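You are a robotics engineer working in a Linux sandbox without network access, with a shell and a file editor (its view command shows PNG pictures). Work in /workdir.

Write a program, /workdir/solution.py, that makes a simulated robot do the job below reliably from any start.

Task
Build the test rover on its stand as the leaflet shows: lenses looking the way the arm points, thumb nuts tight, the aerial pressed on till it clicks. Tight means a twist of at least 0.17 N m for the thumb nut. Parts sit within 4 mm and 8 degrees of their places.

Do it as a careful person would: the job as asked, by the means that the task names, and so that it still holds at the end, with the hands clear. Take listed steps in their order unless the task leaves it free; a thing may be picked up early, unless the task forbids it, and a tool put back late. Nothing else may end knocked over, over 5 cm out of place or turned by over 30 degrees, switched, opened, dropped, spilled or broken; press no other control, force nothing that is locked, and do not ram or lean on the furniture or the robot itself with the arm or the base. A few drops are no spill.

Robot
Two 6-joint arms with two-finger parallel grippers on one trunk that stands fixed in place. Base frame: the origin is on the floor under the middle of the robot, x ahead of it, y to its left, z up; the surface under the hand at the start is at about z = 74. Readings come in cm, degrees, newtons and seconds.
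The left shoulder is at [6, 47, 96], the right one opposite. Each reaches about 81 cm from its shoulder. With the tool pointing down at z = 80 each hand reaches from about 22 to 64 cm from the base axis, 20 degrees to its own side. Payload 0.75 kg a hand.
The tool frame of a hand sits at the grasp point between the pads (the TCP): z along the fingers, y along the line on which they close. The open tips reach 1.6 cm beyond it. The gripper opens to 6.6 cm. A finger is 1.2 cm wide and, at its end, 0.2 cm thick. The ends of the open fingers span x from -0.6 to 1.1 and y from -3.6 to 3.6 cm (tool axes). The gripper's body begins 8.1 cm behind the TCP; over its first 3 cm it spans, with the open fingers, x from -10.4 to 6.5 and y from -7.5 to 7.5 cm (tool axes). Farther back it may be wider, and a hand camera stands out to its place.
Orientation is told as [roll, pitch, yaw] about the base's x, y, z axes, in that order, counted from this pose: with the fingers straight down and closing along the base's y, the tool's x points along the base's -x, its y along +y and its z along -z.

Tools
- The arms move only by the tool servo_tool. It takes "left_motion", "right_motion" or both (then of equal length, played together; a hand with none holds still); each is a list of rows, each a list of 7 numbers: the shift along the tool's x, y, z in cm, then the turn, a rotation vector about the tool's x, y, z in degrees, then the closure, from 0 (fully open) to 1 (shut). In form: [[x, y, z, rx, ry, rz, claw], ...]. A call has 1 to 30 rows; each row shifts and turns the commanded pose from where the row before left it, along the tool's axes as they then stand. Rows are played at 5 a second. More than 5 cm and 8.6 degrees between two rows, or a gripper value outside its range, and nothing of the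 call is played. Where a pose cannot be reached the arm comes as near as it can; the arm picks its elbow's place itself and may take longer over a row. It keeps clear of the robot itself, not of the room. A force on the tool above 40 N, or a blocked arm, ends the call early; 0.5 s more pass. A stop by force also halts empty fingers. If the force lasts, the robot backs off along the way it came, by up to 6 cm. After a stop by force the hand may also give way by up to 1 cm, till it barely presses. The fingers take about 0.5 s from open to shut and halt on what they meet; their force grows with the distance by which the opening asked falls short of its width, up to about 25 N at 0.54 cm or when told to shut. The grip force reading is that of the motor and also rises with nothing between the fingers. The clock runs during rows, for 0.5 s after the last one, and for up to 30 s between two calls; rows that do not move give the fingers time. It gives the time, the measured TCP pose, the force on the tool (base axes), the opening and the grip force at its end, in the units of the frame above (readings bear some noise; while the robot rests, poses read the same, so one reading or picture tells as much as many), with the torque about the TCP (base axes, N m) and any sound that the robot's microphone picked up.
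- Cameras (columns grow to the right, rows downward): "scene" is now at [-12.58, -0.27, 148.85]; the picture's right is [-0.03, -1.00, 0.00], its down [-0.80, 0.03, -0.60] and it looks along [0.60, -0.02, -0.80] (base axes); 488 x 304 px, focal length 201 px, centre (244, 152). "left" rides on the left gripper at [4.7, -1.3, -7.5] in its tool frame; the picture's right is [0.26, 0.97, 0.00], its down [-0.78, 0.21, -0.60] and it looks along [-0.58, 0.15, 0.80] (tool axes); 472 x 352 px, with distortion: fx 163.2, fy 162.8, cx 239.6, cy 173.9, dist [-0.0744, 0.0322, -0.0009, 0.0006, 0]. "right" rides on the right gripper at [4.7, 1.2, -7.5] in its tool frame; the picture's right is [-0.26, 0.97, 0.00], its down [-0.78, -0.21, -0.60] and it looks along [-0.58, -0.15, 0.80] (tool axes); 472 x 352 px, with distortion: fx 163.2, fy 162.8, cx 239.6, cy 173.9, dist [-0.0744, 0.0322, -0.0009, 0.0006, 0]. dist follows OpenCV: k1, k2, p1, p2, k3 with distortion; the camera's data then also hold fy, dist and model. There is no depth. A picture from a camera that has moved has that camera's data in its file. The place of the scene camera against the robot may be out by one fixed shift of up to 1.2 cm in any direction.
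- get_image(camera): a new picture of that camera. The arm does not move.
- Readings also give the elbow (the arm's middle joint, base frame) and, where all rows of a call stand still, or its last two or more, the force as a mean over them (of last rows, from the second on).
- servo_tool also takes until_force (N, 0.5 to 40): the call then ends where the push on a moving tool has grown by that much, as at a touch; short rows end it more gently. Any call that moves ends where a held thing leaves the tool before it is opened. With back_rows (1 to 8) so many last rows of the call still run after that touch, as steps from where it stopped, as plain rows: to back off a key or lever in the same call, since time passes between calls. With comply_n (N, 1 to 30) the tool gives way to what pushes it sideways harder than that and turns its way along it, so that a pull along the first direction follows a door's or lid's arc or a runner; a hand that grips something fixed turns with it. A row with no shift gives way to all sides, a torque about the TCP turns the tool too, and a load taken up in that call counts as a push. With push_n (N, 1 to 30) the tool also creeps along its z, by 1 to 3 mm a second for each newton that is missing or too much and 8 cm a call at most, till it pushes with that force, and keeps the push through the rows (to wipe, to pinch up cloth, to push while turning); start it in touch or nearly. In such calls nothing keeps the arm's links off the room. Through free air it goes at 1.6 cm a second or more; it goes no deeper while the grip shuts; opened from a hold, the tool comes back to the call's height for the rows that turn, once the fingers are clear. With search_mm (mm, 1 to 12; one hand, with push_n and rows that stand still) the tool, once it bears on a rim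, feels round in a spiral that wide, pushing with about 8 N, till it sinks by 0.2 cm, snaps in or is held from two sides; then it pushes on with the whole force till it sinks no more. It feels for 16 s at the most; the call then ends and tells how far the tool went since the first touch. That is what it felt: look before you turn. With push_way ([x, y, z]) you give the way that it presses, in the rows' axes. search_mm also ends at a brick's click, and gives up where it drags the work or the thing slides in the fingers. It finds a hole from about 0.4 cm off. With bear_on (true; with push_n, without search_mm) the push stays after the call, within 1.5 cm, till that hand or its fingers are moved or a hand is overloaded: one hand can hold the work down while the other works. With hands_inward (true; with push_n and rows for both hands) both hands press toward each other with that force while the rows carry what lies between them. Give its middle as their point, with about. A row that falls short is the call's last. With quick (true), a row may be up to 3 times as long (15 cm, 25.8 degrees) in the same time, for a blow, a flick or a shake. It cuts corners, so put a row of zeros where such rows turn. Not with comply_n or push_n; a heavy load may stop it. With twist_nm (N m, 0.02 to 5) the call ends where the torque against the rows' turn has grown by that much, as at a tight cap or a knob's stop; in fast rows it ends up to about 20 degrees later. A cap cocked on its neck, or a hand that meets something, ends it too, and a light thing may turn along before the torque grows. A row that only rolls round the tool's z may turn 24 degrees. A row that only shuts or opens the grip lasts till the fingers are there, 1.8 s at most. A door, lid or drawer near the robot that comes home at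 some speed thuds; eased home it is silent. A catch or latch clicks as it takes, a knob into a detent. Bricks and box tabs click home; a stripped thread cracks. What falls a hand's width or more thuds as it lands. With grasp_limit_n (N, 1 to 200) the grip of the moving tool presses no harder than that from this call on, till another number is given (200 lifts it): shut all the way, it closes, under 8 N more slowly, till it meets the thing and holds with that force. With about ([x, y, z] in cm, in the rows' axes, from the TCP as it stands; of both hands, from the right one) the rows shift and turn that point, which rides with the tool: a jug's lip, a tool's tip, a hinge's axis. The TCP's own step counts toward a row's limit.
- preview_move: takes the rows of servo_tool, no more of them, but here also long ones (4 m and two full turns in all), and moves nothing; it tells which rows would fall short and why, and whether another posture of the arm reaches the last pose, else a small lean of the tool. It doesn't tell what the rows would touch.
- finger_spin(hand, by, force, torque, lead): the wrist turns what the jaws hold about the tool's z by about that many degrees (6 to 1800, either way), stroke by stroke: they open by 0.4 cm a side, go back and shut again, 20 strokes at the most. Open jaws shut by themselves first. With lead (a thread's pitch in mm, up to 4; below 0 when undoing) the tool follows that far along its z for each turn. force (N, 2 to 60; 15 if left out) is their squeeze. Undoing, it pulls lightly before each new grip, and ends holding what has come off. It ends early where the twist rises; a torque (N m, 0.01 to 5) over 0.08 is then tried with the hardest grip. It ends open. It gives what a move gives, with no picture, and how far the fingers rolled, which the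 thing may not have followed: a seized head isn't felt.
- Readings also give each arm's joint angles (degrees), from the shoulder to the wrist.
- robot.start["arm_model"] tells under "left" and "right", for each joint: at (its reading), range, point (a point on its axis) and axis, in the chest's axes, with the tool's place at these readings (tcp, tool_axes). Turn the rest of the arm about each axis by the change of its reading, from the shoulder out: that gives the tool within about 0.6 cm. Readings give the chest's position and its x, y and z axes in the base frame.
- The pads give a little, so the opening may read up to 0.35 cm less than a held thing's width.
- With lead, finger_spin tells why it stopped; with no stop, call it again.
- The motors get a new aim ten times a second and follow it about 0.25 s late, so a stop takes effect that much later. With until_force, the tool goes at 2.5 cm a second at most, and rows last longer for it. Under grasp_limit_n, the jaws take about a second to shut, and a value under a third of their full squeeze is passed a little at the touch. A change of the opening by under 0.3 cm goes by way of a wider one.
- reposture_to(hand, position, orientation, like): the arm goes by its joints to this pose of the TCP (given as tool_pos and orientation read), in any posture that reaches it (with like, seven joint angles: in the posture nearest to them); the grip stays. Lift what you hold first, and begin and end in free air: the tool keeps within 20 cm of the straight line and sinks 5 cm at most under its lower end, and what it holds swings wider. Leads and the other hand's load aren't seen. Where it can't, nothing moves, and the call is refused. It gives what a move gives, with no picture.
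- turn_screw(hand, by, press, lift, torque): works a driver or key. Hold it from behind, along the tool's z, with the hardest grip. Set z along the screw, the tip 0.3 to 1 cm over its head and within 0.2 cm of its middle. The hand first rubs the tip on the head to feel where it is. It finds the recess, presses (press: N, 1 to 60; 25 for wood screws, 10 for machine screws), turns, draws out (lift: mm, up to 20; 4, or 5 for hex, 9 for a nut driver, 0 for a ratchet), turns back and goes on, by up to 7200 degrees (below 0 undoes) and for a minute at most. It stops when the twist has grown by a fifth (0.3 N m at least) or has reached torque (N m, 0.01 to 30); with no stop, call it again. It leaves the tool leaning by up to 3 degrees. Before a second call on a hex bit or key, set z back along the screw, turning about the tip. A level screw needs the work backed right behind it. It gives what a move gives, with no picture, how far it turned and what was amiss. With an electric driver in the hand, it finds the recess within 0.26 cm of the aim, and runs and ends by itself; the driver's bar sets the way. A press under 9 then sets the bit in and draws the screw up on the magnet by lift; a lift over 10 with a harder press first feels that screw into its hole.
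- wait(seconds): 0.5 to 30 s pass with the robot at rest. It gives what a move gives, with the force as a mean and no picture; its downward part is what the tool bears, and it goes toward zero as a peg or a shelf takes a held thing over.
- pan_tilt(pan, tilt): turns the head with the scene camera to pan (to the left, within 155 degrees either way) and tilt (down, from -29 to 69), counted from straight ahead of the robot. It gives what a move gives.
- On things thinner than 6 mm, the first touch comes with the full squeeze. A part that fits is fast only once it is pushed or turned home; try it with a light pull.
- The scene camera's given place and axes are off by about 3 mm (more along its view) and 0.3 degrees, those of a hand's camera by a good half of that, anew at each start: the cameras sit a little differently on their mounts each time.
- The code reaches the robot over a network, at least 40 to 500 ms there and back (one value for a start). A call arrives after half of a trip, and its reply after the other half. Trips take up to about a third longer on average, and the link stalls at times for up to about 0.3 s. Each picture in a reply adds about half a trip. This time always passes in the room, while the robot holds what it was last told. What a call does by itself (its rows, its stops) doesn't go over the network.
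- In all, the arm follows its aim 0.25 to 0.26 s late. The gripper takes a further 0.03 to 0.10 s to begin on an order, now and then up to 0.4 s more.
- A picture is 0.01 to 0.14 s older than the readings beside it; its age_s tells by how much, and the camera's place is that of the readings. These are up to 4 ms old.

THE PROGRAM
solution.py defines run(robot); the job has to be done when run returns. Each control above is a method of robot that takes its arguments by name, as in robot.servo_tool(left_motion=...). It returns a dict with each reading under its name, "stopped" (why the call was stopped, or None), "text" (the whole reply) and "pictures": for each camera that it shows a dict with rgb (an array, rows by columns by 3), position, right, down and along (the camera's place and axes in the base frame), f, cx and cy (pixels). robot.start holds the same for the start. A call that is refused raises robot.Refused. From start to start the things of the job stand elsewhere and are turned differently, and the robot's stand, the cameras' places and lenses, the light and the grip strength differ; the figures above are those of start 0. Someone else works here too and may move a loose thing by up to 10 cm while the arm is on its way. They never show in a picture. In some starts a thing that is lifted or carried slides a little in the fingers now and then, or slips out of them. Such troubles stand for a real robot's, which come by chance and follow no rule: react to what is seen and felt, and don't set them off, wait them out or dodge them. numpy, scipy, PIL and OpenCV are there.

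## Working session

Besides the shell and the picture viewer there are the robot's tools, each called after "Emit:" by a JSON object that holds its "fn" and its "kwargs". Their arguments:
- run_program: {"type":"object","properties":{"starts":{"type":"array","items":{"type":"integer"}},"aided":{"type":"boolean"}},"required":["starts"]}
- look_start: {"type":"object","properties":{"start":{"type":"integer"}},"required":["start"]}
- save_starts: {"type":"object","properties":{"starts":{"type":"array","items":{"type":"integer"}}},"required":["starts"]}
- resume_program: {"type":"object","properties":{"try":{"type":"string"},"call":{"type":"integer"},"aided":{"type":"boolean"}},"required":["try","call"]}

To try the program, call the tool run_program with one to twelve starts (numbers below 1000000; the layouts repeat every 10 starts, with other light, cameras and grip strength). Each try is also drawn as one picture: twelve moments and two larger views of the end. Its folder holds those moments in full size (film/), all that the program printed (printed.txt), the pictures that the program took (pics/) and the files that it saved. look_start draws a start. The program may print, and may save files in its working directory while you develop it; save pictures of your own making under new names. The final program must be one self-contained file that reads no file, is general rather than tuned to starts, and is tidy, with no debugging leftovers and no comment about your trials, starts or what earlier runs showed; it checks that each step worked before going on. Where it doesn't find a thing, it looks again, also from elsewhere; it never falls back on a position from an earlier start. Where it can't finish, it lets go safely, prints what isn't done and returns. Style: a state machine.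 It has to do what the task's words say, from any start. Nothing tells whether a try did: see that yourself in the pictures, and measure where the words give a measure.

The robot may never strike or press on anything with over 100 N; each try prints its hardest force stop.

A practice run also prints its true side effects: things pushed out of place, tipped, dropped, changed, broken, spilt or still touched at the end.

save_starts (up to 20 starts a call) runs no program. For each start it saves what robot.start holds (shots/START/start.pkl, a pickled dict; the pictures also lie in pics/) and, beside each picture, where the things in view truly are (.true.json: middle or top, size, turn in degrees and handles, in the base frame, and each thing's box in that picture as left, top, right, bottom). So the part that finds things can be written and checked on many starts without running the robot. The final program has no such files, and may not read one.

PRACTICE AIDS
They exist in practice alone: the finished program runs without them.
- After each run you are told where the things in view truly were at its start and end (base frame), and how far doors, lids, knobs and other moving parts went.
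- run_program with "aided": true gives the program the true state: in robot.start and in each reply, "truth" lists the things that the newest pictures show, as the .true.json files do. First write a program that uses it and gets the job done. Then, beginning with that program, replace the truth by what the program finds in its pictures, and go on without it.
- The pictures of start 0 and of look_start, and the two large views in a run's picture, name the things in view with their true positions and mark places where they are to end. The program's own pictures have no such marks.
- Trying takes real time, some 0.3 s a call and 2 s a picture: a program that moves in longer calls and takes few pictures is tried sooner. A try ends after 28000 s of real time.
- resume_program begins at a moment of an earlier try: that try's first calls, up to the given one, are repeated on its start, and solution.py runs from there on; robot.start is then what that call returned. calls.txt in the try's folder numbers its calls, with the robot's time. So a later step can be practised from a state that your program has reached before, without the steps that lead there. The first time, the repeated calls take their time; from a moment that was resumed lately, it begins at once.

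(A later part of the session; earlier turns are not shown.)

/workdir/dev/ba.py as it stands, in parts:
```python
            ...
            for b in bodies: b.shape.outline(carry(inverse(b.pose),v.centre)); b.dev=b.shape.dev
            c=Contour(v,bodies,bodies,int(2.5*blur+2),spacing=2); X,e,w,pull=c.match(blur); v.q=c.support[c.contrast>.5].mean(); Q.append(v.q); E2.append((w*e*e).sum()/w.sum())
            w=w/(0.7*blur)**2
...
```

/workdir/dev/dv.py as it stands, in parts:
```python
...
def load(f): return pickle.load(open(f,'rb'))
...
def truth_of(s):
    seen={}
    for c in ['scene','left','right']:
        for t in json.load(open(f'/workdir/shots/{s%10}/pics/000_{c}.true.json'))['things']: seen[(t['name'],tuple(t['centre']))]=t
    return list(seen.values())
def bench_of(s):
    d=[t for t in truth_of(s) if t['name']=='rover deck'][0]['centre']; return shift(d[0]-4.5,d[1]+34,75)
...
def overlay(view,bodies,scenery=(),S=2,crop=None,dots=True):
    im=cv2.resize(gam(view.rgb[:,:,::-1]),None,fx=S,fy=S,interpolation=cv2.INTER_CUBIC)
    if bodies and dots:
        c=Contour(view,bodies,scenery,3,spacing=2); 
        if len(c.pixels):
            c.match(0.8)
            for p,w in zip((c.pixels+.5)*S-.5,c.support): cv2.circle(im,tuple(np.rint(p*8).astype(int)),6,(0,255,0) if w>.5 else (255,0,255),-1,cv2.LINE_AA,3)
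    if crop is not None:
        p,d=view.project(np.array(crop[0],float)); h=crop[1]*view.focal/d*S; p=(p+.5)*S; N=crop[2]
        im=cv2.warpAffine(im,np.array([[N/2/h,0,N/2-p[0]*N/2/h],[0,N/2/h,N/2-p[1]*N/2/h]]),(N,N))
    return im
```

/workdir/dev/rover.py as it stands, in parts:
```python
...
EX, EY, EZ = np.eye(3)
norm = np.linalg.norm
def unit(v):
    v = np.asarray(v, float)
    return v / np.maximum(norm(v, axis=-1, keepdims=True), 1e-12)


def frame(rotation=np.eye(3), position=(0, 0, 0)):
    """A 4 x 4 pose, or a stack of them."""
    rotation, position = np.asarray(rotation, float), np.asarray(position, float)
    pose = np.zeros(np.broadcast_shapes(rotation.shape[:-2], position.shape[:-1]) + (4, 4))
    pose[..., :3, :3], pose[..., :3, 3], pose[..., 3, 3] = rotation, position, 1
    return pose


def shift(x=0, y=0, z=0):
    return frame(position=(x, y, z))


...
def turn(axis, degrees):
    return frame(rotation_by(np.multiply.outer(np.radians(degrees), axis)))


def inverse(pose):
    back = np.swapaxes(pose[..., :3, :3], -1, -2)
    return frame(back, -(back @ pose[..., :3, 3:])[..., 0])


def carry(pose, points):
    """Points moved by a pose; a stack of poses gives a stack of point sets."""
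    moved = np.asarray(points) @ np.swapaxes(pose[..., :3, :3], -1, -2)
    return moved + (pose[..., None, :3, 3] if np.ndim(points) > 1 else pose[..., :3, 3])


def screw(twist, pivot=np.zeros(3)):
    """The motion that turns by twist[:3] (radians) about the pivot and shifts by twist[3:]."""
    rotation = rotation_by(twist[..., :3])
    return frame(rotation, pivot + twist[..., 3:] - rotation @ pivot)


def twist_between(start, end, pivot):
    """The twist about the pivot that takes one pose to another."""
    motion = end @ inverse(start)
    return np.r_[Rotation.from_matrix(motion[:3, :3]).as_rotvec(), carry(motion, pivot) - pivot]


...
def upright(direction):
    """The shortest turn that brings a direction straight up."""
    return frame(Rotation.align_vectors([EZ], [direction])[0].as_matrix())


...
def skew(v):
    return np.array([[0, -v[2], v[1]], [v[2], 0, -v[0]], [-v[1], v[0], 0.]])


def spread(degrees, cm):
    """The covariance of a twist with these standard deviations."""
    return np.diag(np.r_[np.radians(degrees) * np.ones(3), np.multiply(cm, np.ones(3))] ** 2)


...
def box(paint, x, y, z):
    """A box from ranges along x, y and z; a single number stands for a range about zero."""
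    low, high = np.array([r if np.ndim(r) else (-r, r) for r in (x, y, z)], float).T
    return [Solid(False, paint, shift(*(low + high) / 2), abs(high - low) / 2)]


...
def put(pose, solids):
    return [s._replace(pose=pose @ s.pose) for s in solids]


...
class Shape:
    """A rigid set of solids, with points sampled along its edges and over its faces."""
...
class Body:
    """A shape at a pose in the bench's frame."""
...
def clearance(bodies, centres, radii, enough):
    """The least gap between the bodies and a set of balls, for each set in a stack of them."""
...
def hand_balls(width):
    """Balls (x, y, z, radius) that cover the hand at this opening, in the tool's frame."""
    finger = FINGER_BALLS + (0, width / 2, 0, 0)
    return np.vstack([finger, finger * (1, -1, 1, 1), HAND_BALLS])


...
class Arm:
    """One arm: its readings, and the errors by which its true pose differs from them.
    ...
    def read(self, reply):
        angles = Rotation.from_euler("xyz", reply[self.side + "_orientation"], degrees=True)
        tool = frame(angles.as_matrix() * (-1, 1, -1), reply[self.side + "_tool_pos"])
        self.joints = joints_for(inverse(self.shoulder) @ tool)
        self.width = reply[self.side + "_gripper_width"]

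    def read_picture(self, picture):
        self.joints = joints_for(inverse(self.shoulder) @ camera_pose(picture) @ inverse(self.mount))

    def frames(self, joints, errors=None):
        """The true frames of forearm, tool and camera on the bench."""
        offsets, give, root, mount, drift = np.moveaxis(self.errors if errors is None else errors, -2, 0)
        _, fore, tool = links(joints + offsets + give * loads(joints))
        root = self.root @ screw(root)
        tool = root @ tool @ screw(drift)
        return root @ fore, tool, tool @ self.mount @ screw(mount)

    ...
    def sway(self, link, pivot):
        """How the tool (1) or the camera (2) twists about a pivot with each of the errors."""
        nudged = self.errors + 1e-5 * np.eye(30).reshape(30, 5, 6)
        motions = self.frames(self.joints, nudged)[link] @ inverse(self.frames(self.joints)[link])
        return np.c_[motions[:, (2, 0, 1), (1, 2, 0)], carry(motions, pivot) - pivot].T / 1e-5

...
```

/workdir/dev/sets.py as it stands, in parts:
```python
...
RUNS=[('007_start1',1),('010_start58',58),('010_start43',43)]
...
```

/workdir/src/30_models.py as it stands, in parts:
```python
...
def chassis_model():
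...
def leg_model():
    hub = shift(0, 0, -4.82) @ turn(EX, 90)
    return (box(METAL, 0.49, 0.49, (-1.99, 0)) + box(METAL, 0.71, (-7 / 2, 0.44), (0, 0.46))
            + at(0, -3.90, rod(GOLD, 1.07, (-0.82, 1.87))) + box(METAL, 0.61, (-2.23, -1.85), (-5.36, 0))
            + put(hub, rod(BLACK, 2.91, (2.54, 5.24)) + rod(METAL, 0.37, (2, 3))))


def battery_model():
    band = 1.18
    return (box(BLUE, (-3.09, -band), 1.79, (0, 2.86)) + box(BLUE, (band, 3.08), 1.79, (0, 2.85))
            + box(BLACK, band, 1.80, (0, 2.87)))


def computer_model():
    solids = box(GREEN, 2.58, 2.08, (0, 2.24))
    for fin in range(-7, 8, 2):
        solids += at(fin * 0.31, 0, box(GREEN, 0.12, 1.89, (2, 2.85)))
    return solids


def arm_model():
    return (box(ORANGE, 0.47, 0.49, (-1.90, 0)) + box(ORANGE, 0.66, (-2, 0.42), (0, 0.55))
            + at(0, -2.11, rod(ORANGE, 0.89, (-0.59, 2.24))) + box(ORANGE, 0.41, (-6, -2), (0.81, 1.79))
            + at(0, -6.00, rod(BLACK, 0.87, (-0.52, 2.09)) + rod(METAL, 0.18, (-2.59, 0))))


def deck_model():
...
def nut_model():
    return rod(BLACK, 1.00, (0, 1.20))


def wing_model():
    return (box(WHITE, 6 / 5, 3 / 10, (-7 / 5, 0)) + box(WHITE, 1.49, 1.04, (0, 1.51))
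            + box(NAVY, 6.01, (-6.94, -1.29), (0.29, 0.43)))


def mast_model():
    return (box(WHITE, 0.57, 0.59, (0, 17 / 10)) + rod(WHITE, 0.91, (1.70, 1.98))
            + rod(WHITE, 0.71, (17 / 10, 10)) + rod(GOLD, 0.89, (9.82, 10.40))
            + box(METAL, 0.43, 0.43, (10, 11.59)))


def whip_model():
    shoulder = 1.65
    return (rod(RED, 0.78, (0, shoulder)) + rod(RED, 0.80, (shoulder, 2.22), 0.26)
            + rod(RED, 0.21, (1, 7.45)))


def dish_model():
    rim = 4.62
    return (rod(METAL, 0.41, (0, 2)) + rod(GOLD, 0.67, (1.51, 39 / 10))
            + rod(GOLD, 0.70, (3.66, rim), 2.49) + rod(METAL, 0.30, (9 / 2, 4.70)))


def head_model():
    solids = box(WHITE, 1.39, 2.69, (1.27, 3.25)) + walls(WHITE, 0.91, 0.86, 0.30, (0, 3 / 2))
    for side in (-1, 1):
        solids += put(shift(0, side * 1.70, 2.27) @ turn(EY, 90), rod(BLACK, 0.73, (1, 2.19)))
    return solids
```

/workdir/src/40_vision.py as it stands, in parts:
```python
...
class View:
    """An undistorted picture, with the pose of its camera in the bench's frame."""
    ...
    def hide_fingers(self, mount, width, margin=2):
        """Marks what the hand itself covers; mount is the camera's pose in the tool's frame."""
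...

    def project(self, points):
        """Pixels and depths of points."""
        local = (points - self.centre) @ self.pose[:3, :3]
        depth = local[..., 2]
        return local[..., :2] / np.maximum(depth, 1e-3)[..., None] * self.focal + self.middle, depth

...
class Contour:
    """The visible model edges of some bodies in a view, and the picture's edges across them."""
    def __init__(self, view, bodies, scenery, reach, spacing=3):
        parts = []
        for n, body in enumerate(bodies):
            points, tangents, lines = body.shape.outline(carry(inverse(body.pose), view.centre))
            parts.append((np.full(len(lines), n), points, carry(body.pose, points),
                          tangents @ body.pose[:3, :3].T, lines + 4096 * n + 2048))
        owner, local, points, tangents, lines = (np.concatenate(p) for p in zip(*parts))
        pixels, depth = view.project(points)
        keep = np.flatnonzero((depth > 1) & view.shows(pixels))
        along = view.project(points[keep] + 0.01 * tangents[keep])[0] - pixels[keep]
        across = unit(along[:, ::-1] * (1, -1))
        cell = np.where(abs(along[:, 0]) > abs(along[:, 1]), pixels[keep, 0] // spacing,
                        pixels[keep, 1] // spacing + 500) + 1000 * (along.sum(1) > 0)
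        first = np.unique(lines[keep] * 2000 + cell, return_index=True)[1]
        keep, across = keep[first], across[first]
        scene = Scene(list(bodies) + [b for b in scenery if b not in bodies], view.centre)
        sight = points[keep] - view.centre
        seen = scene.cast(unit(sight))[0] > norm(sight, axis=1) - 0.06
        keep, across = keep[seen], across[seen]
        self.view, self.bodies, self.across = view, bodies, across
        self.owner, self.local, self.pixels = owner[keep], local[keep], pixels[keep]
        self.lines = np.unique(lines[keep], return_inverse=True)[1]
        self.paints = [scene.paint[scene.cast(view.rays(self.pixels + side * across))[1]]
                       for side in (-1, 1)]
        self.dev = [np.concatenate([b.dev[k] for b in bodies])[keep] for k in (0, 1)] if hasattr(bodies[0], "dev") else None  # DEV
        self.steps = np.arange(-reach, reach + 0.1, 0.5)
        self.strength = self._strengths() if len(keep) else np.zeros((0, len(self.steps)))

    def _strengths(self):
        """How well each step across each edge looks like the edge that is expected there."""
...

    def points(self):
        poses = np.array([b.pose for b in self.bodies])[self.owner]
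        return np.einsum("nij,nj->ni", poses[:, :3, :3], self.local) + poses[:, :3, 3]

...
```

View /workdir/tmp/a.png

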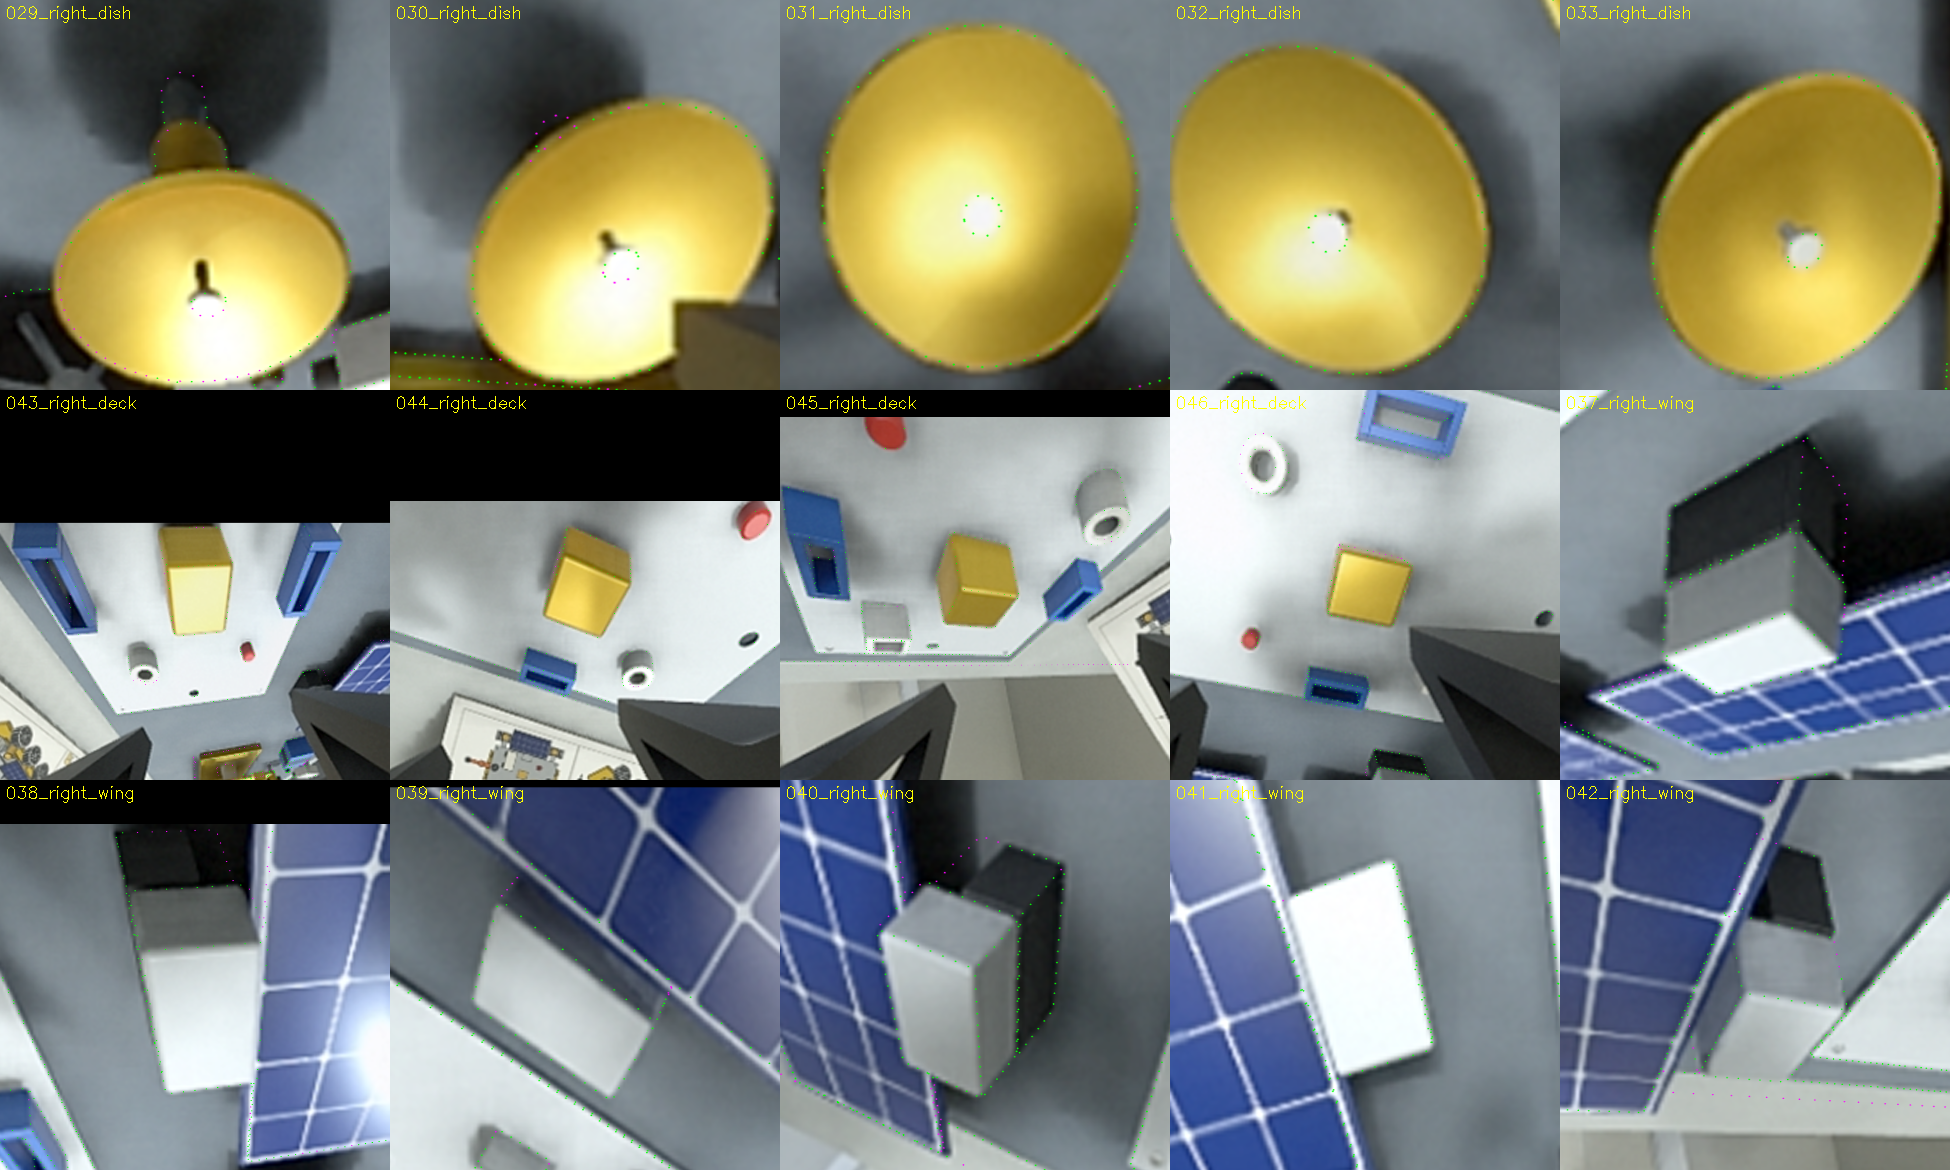

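```bash
cd /workdir; python3 - <<'E'
f='/workdir/src/40_vision.py'; s=open(f).read()
s=s[:s.index("    def points(self):\n        poses")]
s=s.replace('''    def project(self, points):''','''    def hide_balls(self, centres, radii):
        sight = centres - self.centre
        first = unit(np.cross(sight, self.pose[:3, 0]))
        second, around = np.cross(unit(sight), first), np.arange(8)[:, None, None] * np.pi / 4
        pixels, depth = self.project(centres + radii[:, None] * (np.cos(around) * first + np.sin(around) * second))
        for n in np.flatnonzero(depth.min(0) > 1):
            cv2.fillConvexPoly(self.open, np.rint(pixels[:, n]).astype(np.int32), 0)

    def project(self, points):''')
s+='''    def gearing(self):
        """The edge points, the pixels that they have moved across, and those they move for a cm."""
        poses = np.array([b.pose for b in self.bodies])[self.owner]
        points = np.einsum("nij,nj->ni", poses[:, :3, :3], self.local) + poses[:, :3, 3]
        pixels, depth = self.view.project(points)
        slant = ((pixels - self.view.middle) * self.across).sum(1)
        pull = np.c_[self.across * self.view.focal, -slant] / np.maximum(depth, 1)[:, None]
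        return points, ((pixels - self.pixels) * self.across).sum(1), pull @ self.view.pose[:3, :3].T

    def match(self, moved, blur):
        """The errors of the edge points in pixels, and their weights."""
        errors = self.places - moved[:, None]
        votes = self.strength * np.exp(-0.5 * (errors / np.reshape(blur, (-1, 1))) ** 2)
        total = votes.sum(1)
        self.support = total / (total + 0.3)
        return (votes * errors).sum(1) / (total + 1e-9), self.support * self.worth

    def backing(self, body):
        """The share of a body's clear edges that the picture shows, and the number of their points."""
        clear = self.contrast * (self.owner == self.bodies.index(body))
        return clear @ self.support / (0.75 * clear.sum() + 1e-6), clear.sum()


class Fit:
    """Moves views and bodies, within their joint doubt, till model edges lie on the pictures' edges."""

    def __init__(self, things, doubt):
        self.slots = {thing: slice(6 * n, 6 * n + 6) for n, thing in enumerate(things)}
        self.starts = {thing: (thing.pose, thing.centre) for thing in things}
        self.doubt, self.stiffness, self.twists = doubt, np.linalg.inv(doubt), np.zeros(len(doubt))

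    def move(self, change):
        self.twists = self.twists + change
        for thing, (pose, centre) in self.starts.items():
            thing.pose = screw(self.twists[self.slots[thing]], centre) @ pose

    def rows(self, contour):
        """How far each edge point moves across its edge with each twist, and how far it has moved."""
        points, moved, pull = contour.gearing()
        rows = np.zeros((len(points), len(self.twists)))
        movers = [(body, contour.owner == n, 1) for n, body in enumerate(contour.bodies)]
        for thing, own, sign in movers + [(contour.view, slice(None), -1)]:
            if thing in self.slots:
                lever = np.cross(points[own] - thing.centre, pull[own])
                rows[own, self.slots[thing]] = sign * np.hstack([lever, pull[own]])
        return rows, moved

    def scatter(self, rows):
        """The doubt of each edge point, in pixels."""
        return np.sqrt(((rows @ self.doubt) * rows).sum(1))

    def search(self, contour, thing):
        """Tries many poses of one thing, in rounds that close in on the best of them."""
        (rows, moved), slot = self.rows(contour), self.slots[thing]
        follow = self.doubt[:, slot] @ np.linalg.inv(np.linalg.cholesky(self.doubt[slot, slot])).T
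        rows, random = np.float32(rows @ follow), np.random.default_rng(0)
        width, tries = np.median(norm(rows, axis=1)), random.normal(size=(1500, 6))
        for blur in np.maximum(width * np.array([0.4, 0.3, 0.2, 0.15]), 1.2):
            bell = np.exp(-0.5 * (np.subtract.outer(contour.steps, contour.steps) / blur) ** 2)
            merit = np.log(0.2 + np.minimum(contour.strength @ bell, 1)) * contour.worth[:, None]
            steps = np.float32(2 * tries) @ rows.T + np.float32(2 * (moved - contour.steps[0]) + 0.5)
            steps = np.clip(steps, 0, len(bell) - 1).astype(np.int32) + len(bell) * np.arange(len(rows))
            scores = np.float32(merit).take(steps).sum(1) - 0.5 * (tries ** 2).sum(1)
            best = tries[np.argsort(-scores)[:20]]
            tries = np.vstack([best, random.multivariate_normal(best[:5].mean(0), np.cov(best.T), 400)])
        self.move(follow @ best[:3].mean(0))
        self.doubt = self.doubt - follow @ follow.T * (1 - min(1.5 / width, 1) ** 2)

    def settle(self, contours, shares, finest):
        """Takes a step for each share of the points' doubt, by which their edges are blurred."""
        scatters = [self.scatter(self.rows(contour)[0]) for contour in contours]
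        for share in shares:
            matrix, vector = self.stiffness.copy(), -self.stiffness @ self.twists
            for contour, scatter in zip(contours, scatters):
                rows, moved = self.rows(contour)
                blur = np.hypot(finest, share * np.minimum(scatter, 6))
                errors, weights = contour.match(moved, blur)
                weighted = rows.T * (weights / (0.7 * blur) ** 2)
                matrix += weighted @ rows
                vector += weighted @ errors
            self.doubt = np.linalg.inv(matrix)
            self.move(1.2 * self.doubt @ vector)
'''
s=s.replace('''if len(keep) else np.zeros((0, len(self.steps)))
''','''if len(keep) else np.zeros((0, len(self.steps)))
        self.worth = (0.4 + 0.6 * self.contrast) / (1 + np.bincount(self.lines)[self.lines] / 12)
''').replace('''        self.strength = self._strengths()''','''        self.contrast, self.places = np.zeros(0), self.steps
        self.strength = self._strengths()''')
open(f,'w').write(s)
f='/workdir/dev/dv.py'; s=open(f).read()
s=s.replace("c.match(0.8)","c.match(0*c.contrast,0.8)")
s+='''
def match(c,blur):
    P,m,pull=c.gearing(); e,w=c.match(m,blur); return P,e,w,pull
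'''
open(f,'w').write(s)
f='/workdir/dev/ba.py'; s=open(f).read(); open(f,'w').write(s.replace("c.match(blur)","match(c,blur)"))
E
cat > src/55_parts.py <<'E'


# ---------------------------------------------------------------- the parts and the leaflet's steps

# A place where two fingers can hold a part: its middle, the line of closing, its width and a cost.
Hold = namedtuple("Hold", "point line width cost")
PAD = shift(-0.2, 0, 0)
PLAY = 1.1


def across(line, width, points, cost=0):
    return [Hold(np.array(point, float), line, width, cost) for point in points]


def around(width, points, cost=0, step=15):
    return [hold for line in turn(EZ, np.arange(0, 180, step))[:, :3, 0] for hold in across(line, width, points, cost)]


class Kind:
    """A kind of part: how it can be held, the turn that leaves it the same, and how deep it goes in."""

    def __init__(self, name, solids, holds, same_after, depth, stands=False):
        self.name, self.shape, self.holds = name, Shape(solids), holds
        self.twins = turn(EZ, np.arange(0, 360, same_after))
        self.depth, self.stands = depth, stands

    @cached_property
    def grips(self):
        """Poses of the tool in the part's frame, with the widths and costs of these grips."""
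        poses, widths, costs, alone = [], [], [], [Body(self.name, self.shape, np.eye(4))]
        for hold in self.holds:
            closing = frame(position=hold.point) @ inverse(upright(hold.line)) @ turn(EX, (90, -90))
            deep = (closing[:, None] @ turn(EY, np.arange(0, 360, 15)) @ PAD).reshape(-1, 4, 4)
            balls = hand_balls(hold.width + 0.4)
            for depth, cost in ((0.6, 0), (1.2, 1)):
                tools = deep @ shift(z=-depth)
                gaps = clearance(alone, carry(tools, balls[:, :3]), balls[:, 3] * 1.1, 0.5)
                poses.append(tools[gaps > 0.05])
                widths += [hold.width] * len(poses[-1])
                costs += [hold.cost + cost] * len(poses[-1])
        return np.concatenate(poses), np.array(widths), np.array(costs, float)


class Part(Body):
    def __init__(self, kind, pose):
        super().__init__(kind.name, kind.shape, pose)
        self.kind, self.job = kind, None


SIDES = (-1, 1)
CHASSIS = Kind("chassis", chassis_model(),
               across(EY, 0.3, [(x, y * 4.85, 3.1) for x in (-2.6, 2.6) for y in SIDES])
               + across(EX, 0.3, [(x * 9.85, y * 2.7, 3.1) for x in SIDES for y in SIDES], 4), 360, 1.1, True)
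LEG = Kind("wheel leg", leg_model(),
           around(2.15, [(0, -3.9, 0.7)]) + across(EZ, 2.7, [(0, -4.1, 0.5)], 2)
           + across(EY, 2.7, [(1.6 * x, -3.9, 1.6 * z - 4.8) for x, z, _ in turn(EZ, range(0, 360, 45))[:, :3, 0]], 3),
           360, 2.0)
BATTERY = Kind("battery", battery_model(),
               across(EY, 3.6, [(0, 0, 1.9)]) + across(EY, 3.6, [(x * 1.9, 0, 1.9) for x in SIDES], 1.5)
               + across(EZ, 2.9, [(x * 1.9, 0, 1.43) for x in (-1, 0, 1)], 2), 180, 0.7, True)
COMPUTER = Kind("computer", computer_model(),
                across(EY, 4.2, [(0, 0, 1.5)]) + across(EX, 5.2, [(0, 0, 1.5)], 1)
                + across(EY, 4.2, [(x * 1.5, 0, 1.5) for x in SIDES], 1.5)
                + across(EZ, 2.9, [(0, 0, 1.43)], 2), 180, 0.7, True)
CORER = Kind("coring arm", arm_model(),
             around(1.8, [(0, -2.1, 1.2)]) + around(1.8, [(0, -6, 1)], 3, 30)
             + across(EZ, 2.85, [(0, -2.1, 0.83)], 1) + across(EX, 1.3, [(0, -0.3, 0.3)], 4), 360, 1.9)
DECK = Kind("deck", deck_model(),
            across(EX, 2.65, [(0, 0, 1.4)]) + across(EY, 2.3, [(0, 0, 1.4)])
            + across(EZ, 0.3, [(x * 3.2, y * 5.5, 0.1) for x in SIDES for y in SIDES], 6), 360, 1.9, True)
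NUT = Kind("thumb nut", nut_model(), around(2, [(0, 0, 0.75)]) + across(EZ, 1.2, [(0, 0, 0.6)], 5), 30, 0, True)
WING = Kind("solar wing", wing_model(),
            across(EX, 3, [(0, 0, 0.9)]) + across(EY, 2.1, [(0, 0, 1.1)], 1)
            + across(EZ, 0.2, [(x * 5.1, y, 0.36) for x in SIDES for y in (-2.3, -4)] + [(0, -6, 0.36)], 5), 360, 1.4)
MAST = Kind("mast", mast_model(),
            around(1.4, [(0, 0, 4)], 0, 30) + around(1.4, [(0, 0, 8.4)], 1, 30)
            + around(1.8, [(0, 0, 10.1)], 3, 45), 90, 1.5)
WHIP = Kind("red aerial", whip_model(),
            around(1.55, [(0, 0, 1.1)]) + around(0.4, [(0, 0, 4.5)], 6, 30), 30, 0.8)
DISH = Kind("dish", dish_model(), around(1.35, [(0, 0, 2.5)]) + around(5, [(0, 0, 4.3)], 2, 30), 30, 1.3)
HEAD = Kind("camera head", head_model(),
            across(EX, 2.8, [(0, 0, 2.3)]) + across(EY, 5.4, [(0, 0, 2.3)], 1)
            + across(EZ, 2, [(0, y * 2, 2.26) for y in SIDES], 3), 360, 1.2, True)

# A part's place: the kind of part that it goes onto (none for the stand), and its pose on that.
Job = namedtuple("Job", "kind onto x y z yaw")
LEAFLET = [
    [Job(CHASSIS, None, 0, 0, 4.3, -90)],
    [Job(LEG, CHASSIS, x, y * 5.53, 3.67, 90 + 90 * y) for x in (-7.8, 0, 7.8) for y in SIDES],
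    [Job(BATTERY, CHASSIS, -4, 0, 0.23, 0), Job(COMPUTER, CHASSIS, 3.8, 0, 0.23, 0)],
    [Job(CORER, CHASSIS, 10.53, 0, 3.67, 90)],
    [Job(DECK, CHASSIS, 0, 0, 4.27, 0)],
    [Job(NUT, CHASSIS, x * 8.6, 0, 6.1, 0) for x in SIDES],
    [Job(WING, DECK, 0, y * 5.01, 1.46, 90 + 90 * y) for y in SIDES],
    [Job(MAST, DECK, 4.84, -3, 0.1, 0), Job(WHIP, DECK, -4.5, -3.4, 0.1, 0), Job(DISH, DECK, -4.5, 3.04, 0.1, 0)],
    [Job(HEAD, MAST, 0, 0, 10.4, 0)]]
E
cat > src/60_world.py <<'E'


# ---------------------------------------------------------------- what the robot believes

RESTING = spread((0.4, 0.4, 2), (0.15, 0.15, 0.04))
PER_PICTURE = spread(0.15, 0.015)


class World:
    """The poses of the parts and the errors of the arms, with their joint doubt (a Kalman filter)."""

    def __init__(self, arms):
        self.fixed = [Body(model.__name__, Shape(model()), np.eye(4))
                      for model in (table_model, stand_model, rack_model, holders_model)]
        self.beyond = Body("beyond", Shape(beyond_solids(), 5), np.eye(4))
        self.arms, self.parts, self.slots, self.doubt = arms, [], {}, np.zeros((0, 0))
        for arm in arms:
            self.restart(arm, arm.DOUBT)

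    def restart(self, thing, doubt):
        """Gives a thing a doubt that is not bound up with that of others."""
        if thing not in self.slots:
            self.slots[thing] = slice(len(self.doubt), len(self.doubt) + len(doubt))
            self.doubt = block_diag(self.doubt, doubt)
        slot = self.slots[thing]
        self.doubt[slot], self.doubt[:, slot] = 0, 0
        self.doubt[slot, slot] = doubt

    def add(self, part, doubt):
        self.parts.append(part)
        self.restart(part, doubt)

    def loosen(self, parts, doubt):
        """Allows for a motion that the parts may have made together."""
        gearing = np.zeros((len(self.doubt), 6))
        for part in parts:
            gearing[self.slots[part]] = np.eye(6)
            gearing[self.slots[part]][3:, :3] = skew(parts[0].centre - part.centre)
        self.doubt += gearing @ doubt @ gearing.T

    def holder(self, part):
        return next((arm for arm in self.arms if arm.part is part), None)

    def other(self, arm):
        return self.arms[arm is self.arms[0]]

    def obstacles(self, *without):
        return self.fixed + [self.beyond] + [part for part in self.parts if part not in without]

    def follow_hands(self):
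        for arm in self.arms:
            if arm.part:
                arm.part.pose = arm.tool @ inverse(arm.grip)

    def forget_drift(self, arm):
        kept = np.exp(-0.02 - abs(arm.joints - arm.seen_at).max() / 60)
        slot = slice(self.slots[arm].stop - 6, self.slots[arm].stop)
        arm.errors[-1] *= kept
        self.doubt[slot] *= kept
        self.doubt[:, slot] *= kept
        self.doubt[slot, slot] += (1 - kept ** 2) * arm.DRIFT
        arm.seen_at = arm.joints

    def view_from(self, arm, picture):
        arm.read_picture(picture)
        for each in self.arms:
            self.forget_drift(each)
        self.follow_hands()
        _, tool, camera = arm.frames(arm.joints)
        view, other = View(picture, camera), self.other(arm)
        view.hide_fingers(inverse(tool) @ camera, arm.width, 5)
        view.hide_balls(*other.balls(other.joints, other.width))
        return view

    def observe(self, arm, view):
        """Learns from a hand's picture. Gives for each part how well the picture backs it."""
        first = Contour(view, self.fixed + self.parts, (), 1, 6)
        counts = np.bincount(first.owner, minlength=len(first.bodies))[len(self.fixed):]
        parts = [part for part, count in zip(self.parts, counts) if count > 8]
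        gearing = np.zeros((6 + 6 * len(parts), len(self.doubt)))
        gearing[:6, self.slots[arm]] = arm.sway(2, view.centre)
        for rows, part in zip(gearing[6:].reshape(-1, 6, len(self.doubt)), parts):
            holder = self.holder(part)
            rows[:, self.slots[part]] = np.kron(np.eye(2), holder.tool[:3, :3] if holder else np.eye(3))
            if holder:
                rows[:, self.slots[holder]] = holder.sway(1, part.centre)
        before = gearing @ self.doubt @ gearing.T + np.kron(np.eye(1 + len(parts)), PER_PICTURE)
        fit, bodies = Fit([view] + parts, before), self.fixed + parts
        for thing in fit.slots:
            own = slice(None) if thing is view else first.owner == first.bodies.index(thing)
            width = np.median(np.r_[0, fit.scatter(fit.rows(first)[0][own])])
            if width > 3:
                reach = int(min(2.5 * width, 30))
                fit.search(Contour(view, bodies if thing is view else [thing], bodies, reach, 6), thing)
        fit.settle([Contour(view, bodies, (), 7, 5)], (1, 0.7, 0.5, 0.3), 1)
        contour = Contour(view, bodies, (), 3)
        fit.settle([contour], (2, 1, 0), 0.7)
        gain = self.doubt @ gearing.T @ fit.stiffness
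        self.doubt -= gain @ (before - fit.doubt) @ gain.T
        self.doubt = (self.doubt + self.doubt.T) / 2
        for part in parts:
            part.pose = fit.starts[part][0]
        self.correct(gain @ fit.twists)
        return {body: contour.backing(body) for body in bodies}

    def correct(self, change):
        for part in self.parts:
            holder, twist = self.holder(part), change[self.slots[part]]
            if holder:
                holder.grip = holder.grip @ inverse(screw(twist, carry(inverse(holder.grip), part.shape.middle)))
            else:
                part.pose = screw(twist, part.centre) @ part.pose
        for arm in self.arms:
            arm.errors += change[self.slots[arm]].reshape(5, 6)
        self.follow_hands()
E
cat >> src/30_models.py <<'E'


def beyond_solids():
    """Room behind the mat that the basket and the leaflet take."""
    return (box(UNKNOWN, (13, 45), (8, 60), (-1, 21 / 2))
            + put(shift(18, 0, -1) @ turn(EY, 26), box(UNKNOWN, (0, 20), (-45, 5), (0, 32))))
E
cat > /tmp/t.py <<'E'
import sys; sys.path.insert(0,'/workdir/dev')
from sets import *
K={'rover chassis':CHASSIS,'wheel leg':LEG,'rover battery':BATTERY,'rover computer':COMPUTER,'rover deck':DECK,'solar wing':WING,'camera mast':MAST,'camera head':HEAD,'dish aerial':DISH,'coring arm':CORER}
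for k in list(K.values())+[NUT,WHIP]:
    t=time.time(); print(k.name,len(k.grips[0]),Counter(k.grips[1].tolist()).most_common(),'%.2f'%(time.time()-t))
saved=load('/workdir/tmp/poses.pkl')
for run,s in RUNS[1:]:
    st=load(f'/workdir/shots/{s}/start.pkl'); Bi=inverse(bench_of(s))
    arms=[Arm(h,st,Bi@shift(.7,-.7,.5)) for h in('left','right')]; w=World(arms)
    for t in truth_of(s):
        if t['tilt']==0: k=K[t['name']]; w.add(Part(k,Bi@shift(*t['centre'])@turn(EZ,t['yaw'])@shift(*-k.shape.middle)),RESTING)
    for f,T in zip(sorted(glob.glob(f'/workdir/runs/{run}/v*.pkl')),saved[run][1]):
        d=load(f)
        if d['cam']=='scene': continue
        arm=arms[d['cam']=='right']; [a.read(d['r']) for a in arms]; t=time.time(); v=w.view_from(arm,d['pic']); e0=twist_between(v.pose,T,v.centre); b=w.observe(arm,v); e=twist_between(v.pose,T,v.centre)
        if int(f.split('/v')[-1][:3])%3==1: print(f[-22:-4],'%.2fs'%(time.time()-t),'pred %.2f %.2f'%(np.degrees(norm(e0[:3])),norm(e0[3:])),'fit %.2f %.2f'%(np.degrees(norm(e[:3])),norm(e[3:])),' '.join('%s:%.2f'%(k.name[:4],x[0]) for k,x in b.items() if x[1]>30))
    for a in arms: print(a.errors[:2].ravel(),(a.errors[2:4]*[57,57,57,1,1,1]).ravel())
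E
python3 /tmp/t.py
```

```text
chassis 136 [(0.3, 136)] 0.06
wheel leg 344 [(2.15, 224), (2.7, 120)] 0.02
battery 576 [(3.6, 288), (2.9, 288)] 0.00
computer 480 [(4.2, 288), (5.2, 96), (2.9, 96)] 0.00
deck 208 [(0.3, 140), (2.65, 38), (2.3, 30)] 0.01
solar wing 390 [(0.2, 320), (3.0, 66), (2.1, 4)] 0.01
mast 1124 [(1.4, 804), (1.8, 320)] 0.01
camera head 164 [(5.4, 96), (2.0, 64), (2.8, 4)] 0.00
dish 1104 [(5.0, 576), (1.35, 528)] 0.02
coring arm 503 [(1.8, 396), (1.3, 59), (2.85, 48)] 0.02
thumb nut 1248 [(2.0, 1152), (1.2, 96)] 0.01
red aerial 1608 [(1.55, 1152), (0.4, 456)] 0.01Traceback (most recent call last):
  File "/tmp/t.py", line 9, in <module>
    arms=[Arm(h,st,Bi@shift(.7,-.7,.5)) for h in('left','right')]; w=World(arms)
                                                                     ~~~~~^^^^^^
  File "/workdir/dev/rover.py", line 922, in __init__
    self.beyond = Body("beyond", Shape(beyond_solids(), 5), np.eye(4))
                                 ~~~~~^^^^^^^^^^^^^^^^^^^^
  File "/workdir/dev/rover.py", line 153, in __init__
    self.low, self.high = self.edges.min(0), self.edges.max(0)
                          ~~~~~~~~~~~~~~^^^
    return umr_minimum(a, axis, None, out, keepdims, initial, where)
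ValueError: zero-size array to reduction operation minimum which has no identity
```

```bash
cd /workdir; sed -i 's/box(UNKNOWN,/box(WHITE,/g' src/30_models.py; python3 - <<'E'
f='/workdir/src/55_parts.py'; s=open(f).read()
s=s.replace("((0.6, 0), (1.2, 1))","((0.2, 0), (0.7, 0.5), (1.2, 1.5))").replace("[(0, -3.9, 0.7)]","[(0, -3.9, 1.1)]").replace("shift(-0.2, 0, 0)","shift(-0.3, 0, 0)")
s=s.replace("across(EX, 2.8, [(0, 0, 2.3)]) + across(EY, 5.4, [(0, 0, 2.3)], 1)","across(EX, 2.8, [(0, 0, 2.7)], 1) + across(EY, 5.4, [(0, 0, 2.3)])\n            + across(EX, 3.6, [(0.4, y * 1.7, 2.3) for y in SIDES], 2)")
open(f,'w').write(s)
E
python3 /tmp/t.py
```

```text
chassis 208 [(0.3, 208)] 0.09
wheel leg 556 [(2.15, 436), (2.7, 120)] 0.04
battery 864 [(3.6, 432), (2.9, 432)] 0.01
computer 720 [(4.2, 432), (5.2, 144), (2.9, 144)] 0.01
deck 281 [(0.3, 207), (2.65, 42), (2.3, 32)] 0.02
solar wing 573 [(0.2, 480), (3.0, 89), (2.1, 4)] 0.01
mast 1620 [(1.4, 1140), (1.8, 480)] 0.03
camera head 524 [(3.6, 288), (5.4, 144), (2.0, 80), (2.8, 12)] 0.01
dish 1608 [(5.0, 864), (1.35, 744)] 0.03
coring arm 716 [(1.8, 568), (1.3, 80), (2.85, 68)] 0.04
thumb nut 1872 [(2.0, 1728), (1.2, 144)] 0.02
red aerial 2412 [(1.55, 1728), (0.4, 684)] 0.03
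rt58/v001_left_leg 0.21s pred 4.99 1.35 fit 0.07 0.03 tabl:0.98 stan:0.58 rack:0.68 hold:0.94 chas:0.80 whee:0.93 whee:0.80 whee:0.84 mast:0.78 came:0.95 dish:1.00
rt58/v004_left_leg 0.10s pred 0.28 0.05 fit 0.12 0.04 stan:0.58 rack:0.82 chas:0.86 whee:0.74 whee:0.76 whee:0.85 whee:0.84 whee:0.89 mast:0.88
rt58/v007_left_leg 0.09s pred 0.38 0.13 fit 0.13 0.05 tabl:0.64 stan:0.55 rack:0.98 chas:0.89 whee:0.90
rt58/v010_left_leg 0.08s pred 0.37 0.09 fit 0.07 0.02 tabl:0.79 chas:0.81 whee:0.91
/v013_left_chassis 0.09s pred 0.13 0.09 fit 0.04 0.02 tabl:0.94 rack:0.88 hold:0.91 chas:0.82 whee:0.74 mast:0.45
/v016_left_chassis 0.06s pred 0.12 0.04 fit 0.08 0.03 chas:0.93
/v019_left_chassis 0.04s pred 0.24 0.07 fit 0.15 0.05 tabl:0.96 chas:0.90
/v022_left_chassis 0.06s pred 0.28 0.09 fit 0.08 0.04 tabl:0.37 rack:0.95 chas:0.94
/v025_left_chassis 0.04s pred 1.45 0.48 fit 1.54 0.50 tabl:0.13 chas:0.98
t58/v028_left_mast 0.07s pred 0.13 0.04 fit 0.12 0.05 tabl:0.87 stan:0.57 chas:0.84 whee:0.73 mast:0.70 dish:0.97
58/v031_right_dish 0.06s pred 0.28 0.10 fit 0.27 0.11 stan:0.65 hold:0.84 whee:0.67 batt:0.98 sola:0.77 dish:0.97
58/v034_right_comp 0.11s pred 0.31 0.28 fit 0.15 0.06 tabl:0.99 stan:0.74 hold:0.92 chas:0.59 batt:0.88 comp:0.98 came:0.59
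58/v037_right_wing 0.16s pred 0.44 0.09 fit 0.18 0.10 tabl:0.50 stan:0.50 hold:0.82 batt:0.84 deck:0.96 sola:0.73 sola:0.74 dish:0.72
58/v040_right_wing 0.04s pred 0.19 0.12 fit 0.37 0.03 tabl:0.97 hold:0.83 deck:0.93 sola:0.67
58/v043_right_deck 0.12s pred 0.18 0.12 fit 0.37 0.06 tabl:0.83 stan:0.51 whee:0.75 batt:0.85 deck:0.94 sola:0.66 sola:0.81
58/v046_right_deck 0.05s pred 0.13 0.04 fit 0.23 0.05 tabl:0.86 hold:0.90 batt:0.96 deck:0.97 sola:0.59 sola:0.72
[-0.18 -0.01 -0.18  1.34 -1.28  4.25 -0.    0.01  0.02  0.01 -0.01 -0.  ] [ 0.08  0.06 -0.04 -1.16  0.43 -0.51  0.07 -0.18 -0.1  -0.01  0.09  0.04]
[-0.39 -0.2  -0.01  1.46 -0.39  0.51  0.   -0.02  0.    0.04 -0.21  0.  ] [ 0.1   0.31 -0.09 -0.87  0.65 -0.71 -0.28 -0.03 -0.04  0.14  0.01  0.06]
rt43/v001_left_leg 0.11s pred 3.36 0.33 fit 1.84 0.58 tabl:0.43 stan:0.42 rack:0.62 whee:0.80 whee:0.79
rt43/v004_left_leg 0.07s pred 0.63 0.32 fit 0.35 0.08 tabl:0.35 rack:0.83 chas:0.64 whee:0.67 whee:0.31
rt43/v007_left_leg 0.08s pred 0.72 0.12 fit 0.31 0.20 tabl:0.94 stan:0.58 hold:0.91 batt:0.88 comp:0.93 deck:0.98 sola:0.64 came:0.78 dish:0.87
rt43/v010_left_leg 0.08s pred 0.37 0.10 fit 0.37 0.17 stan:0.83 rack:0.95 chas:0.65 whee:0.90 whee:0.86
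t43/v013_left_rack 0.09s pred 0.26 0.11 fit 0.20 0.11 tabl:0.72 stan:0.59 rack:0.91 chas:0.84 whee:0.76 whee:0.78 whee:0.80
t43/v016_left_rack 0.07s pred 0.26 0.14 fit 0.43 0.18 tabl:0.24 rack:0.88 chas:0.54 whee:0.92 whee:0.79 whee:0.82 whee:0.67
t43/v019_left_rack 0.05s pred 0.21 0.10 fit 0.29 0.09 rack:0.79 whee:0.86 whee:0.80 whee:0.82
t43/v022_right_arm 0.10s pred 3.71 1.54 fit 3.06 1.17 tabl:0.26 hold:0.42 chas:0.33 comp:0.59 came:0.63 dish:0.42
t43/v025_right_arm 0.07s pred 2.31 0.95 fit 2.63 1.43 tabl:0.60 stan:0.21 rack:0.38 hold:0.43 whee:0.46 came:0.15
43/v028_right_head 0.07s pred 2.84 1.90 fit 3.75 2.00 tabl:0.46 stan:0.17 rack:0.39 hold:0.35 chas:0.27 came:0.25 dish:0.28
43/v031_right_head 0.09s pred 4.60 1.87 fit 4.30 2.01 tabl:0.66 stan:0.25 rack:0.52 hold:0.41 whee:0.48 batt:0.32 comp:0.35 deck:0.50 sola:0.60 sola:0.48 came:0.09 dish:0.27
3/v034_right_stand 0.05s pred 4.52 1.71 fit 4.52 1.82 tabl:0.17 stan:0.35 hold:0.43 deck:0.11 sola:0.41 sola:0.31
t43/v037_right_bat 0.09s pred 3.28 1.50 fit 2.64 1.31 tabl:0.30 hold:0.51 chas:0.52 batt:0.27 comp:0.43 deck:0.39 sola:0.39
[ 0.    0.14  0.17  0.77  1.74 -3.44  0.    0.01 -0.01  0.2   0.06  0.  ] [ 0.26 -0.07 -0.    0.06  0.37 -0.27 -0.07  0.   -0.04  0.13  0.13 -0.25]
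[ 1.29  0.51 -0.16 -0.28  0.88  3.72 -0.   -0.14 -0.2  -0.02  1.6  -0.  ] [-0.3  -0.82  0.31 -0.06 -0.39  0.08 -0.07 -0.08 -0.05  0.19 -0.07 -0.21]
```

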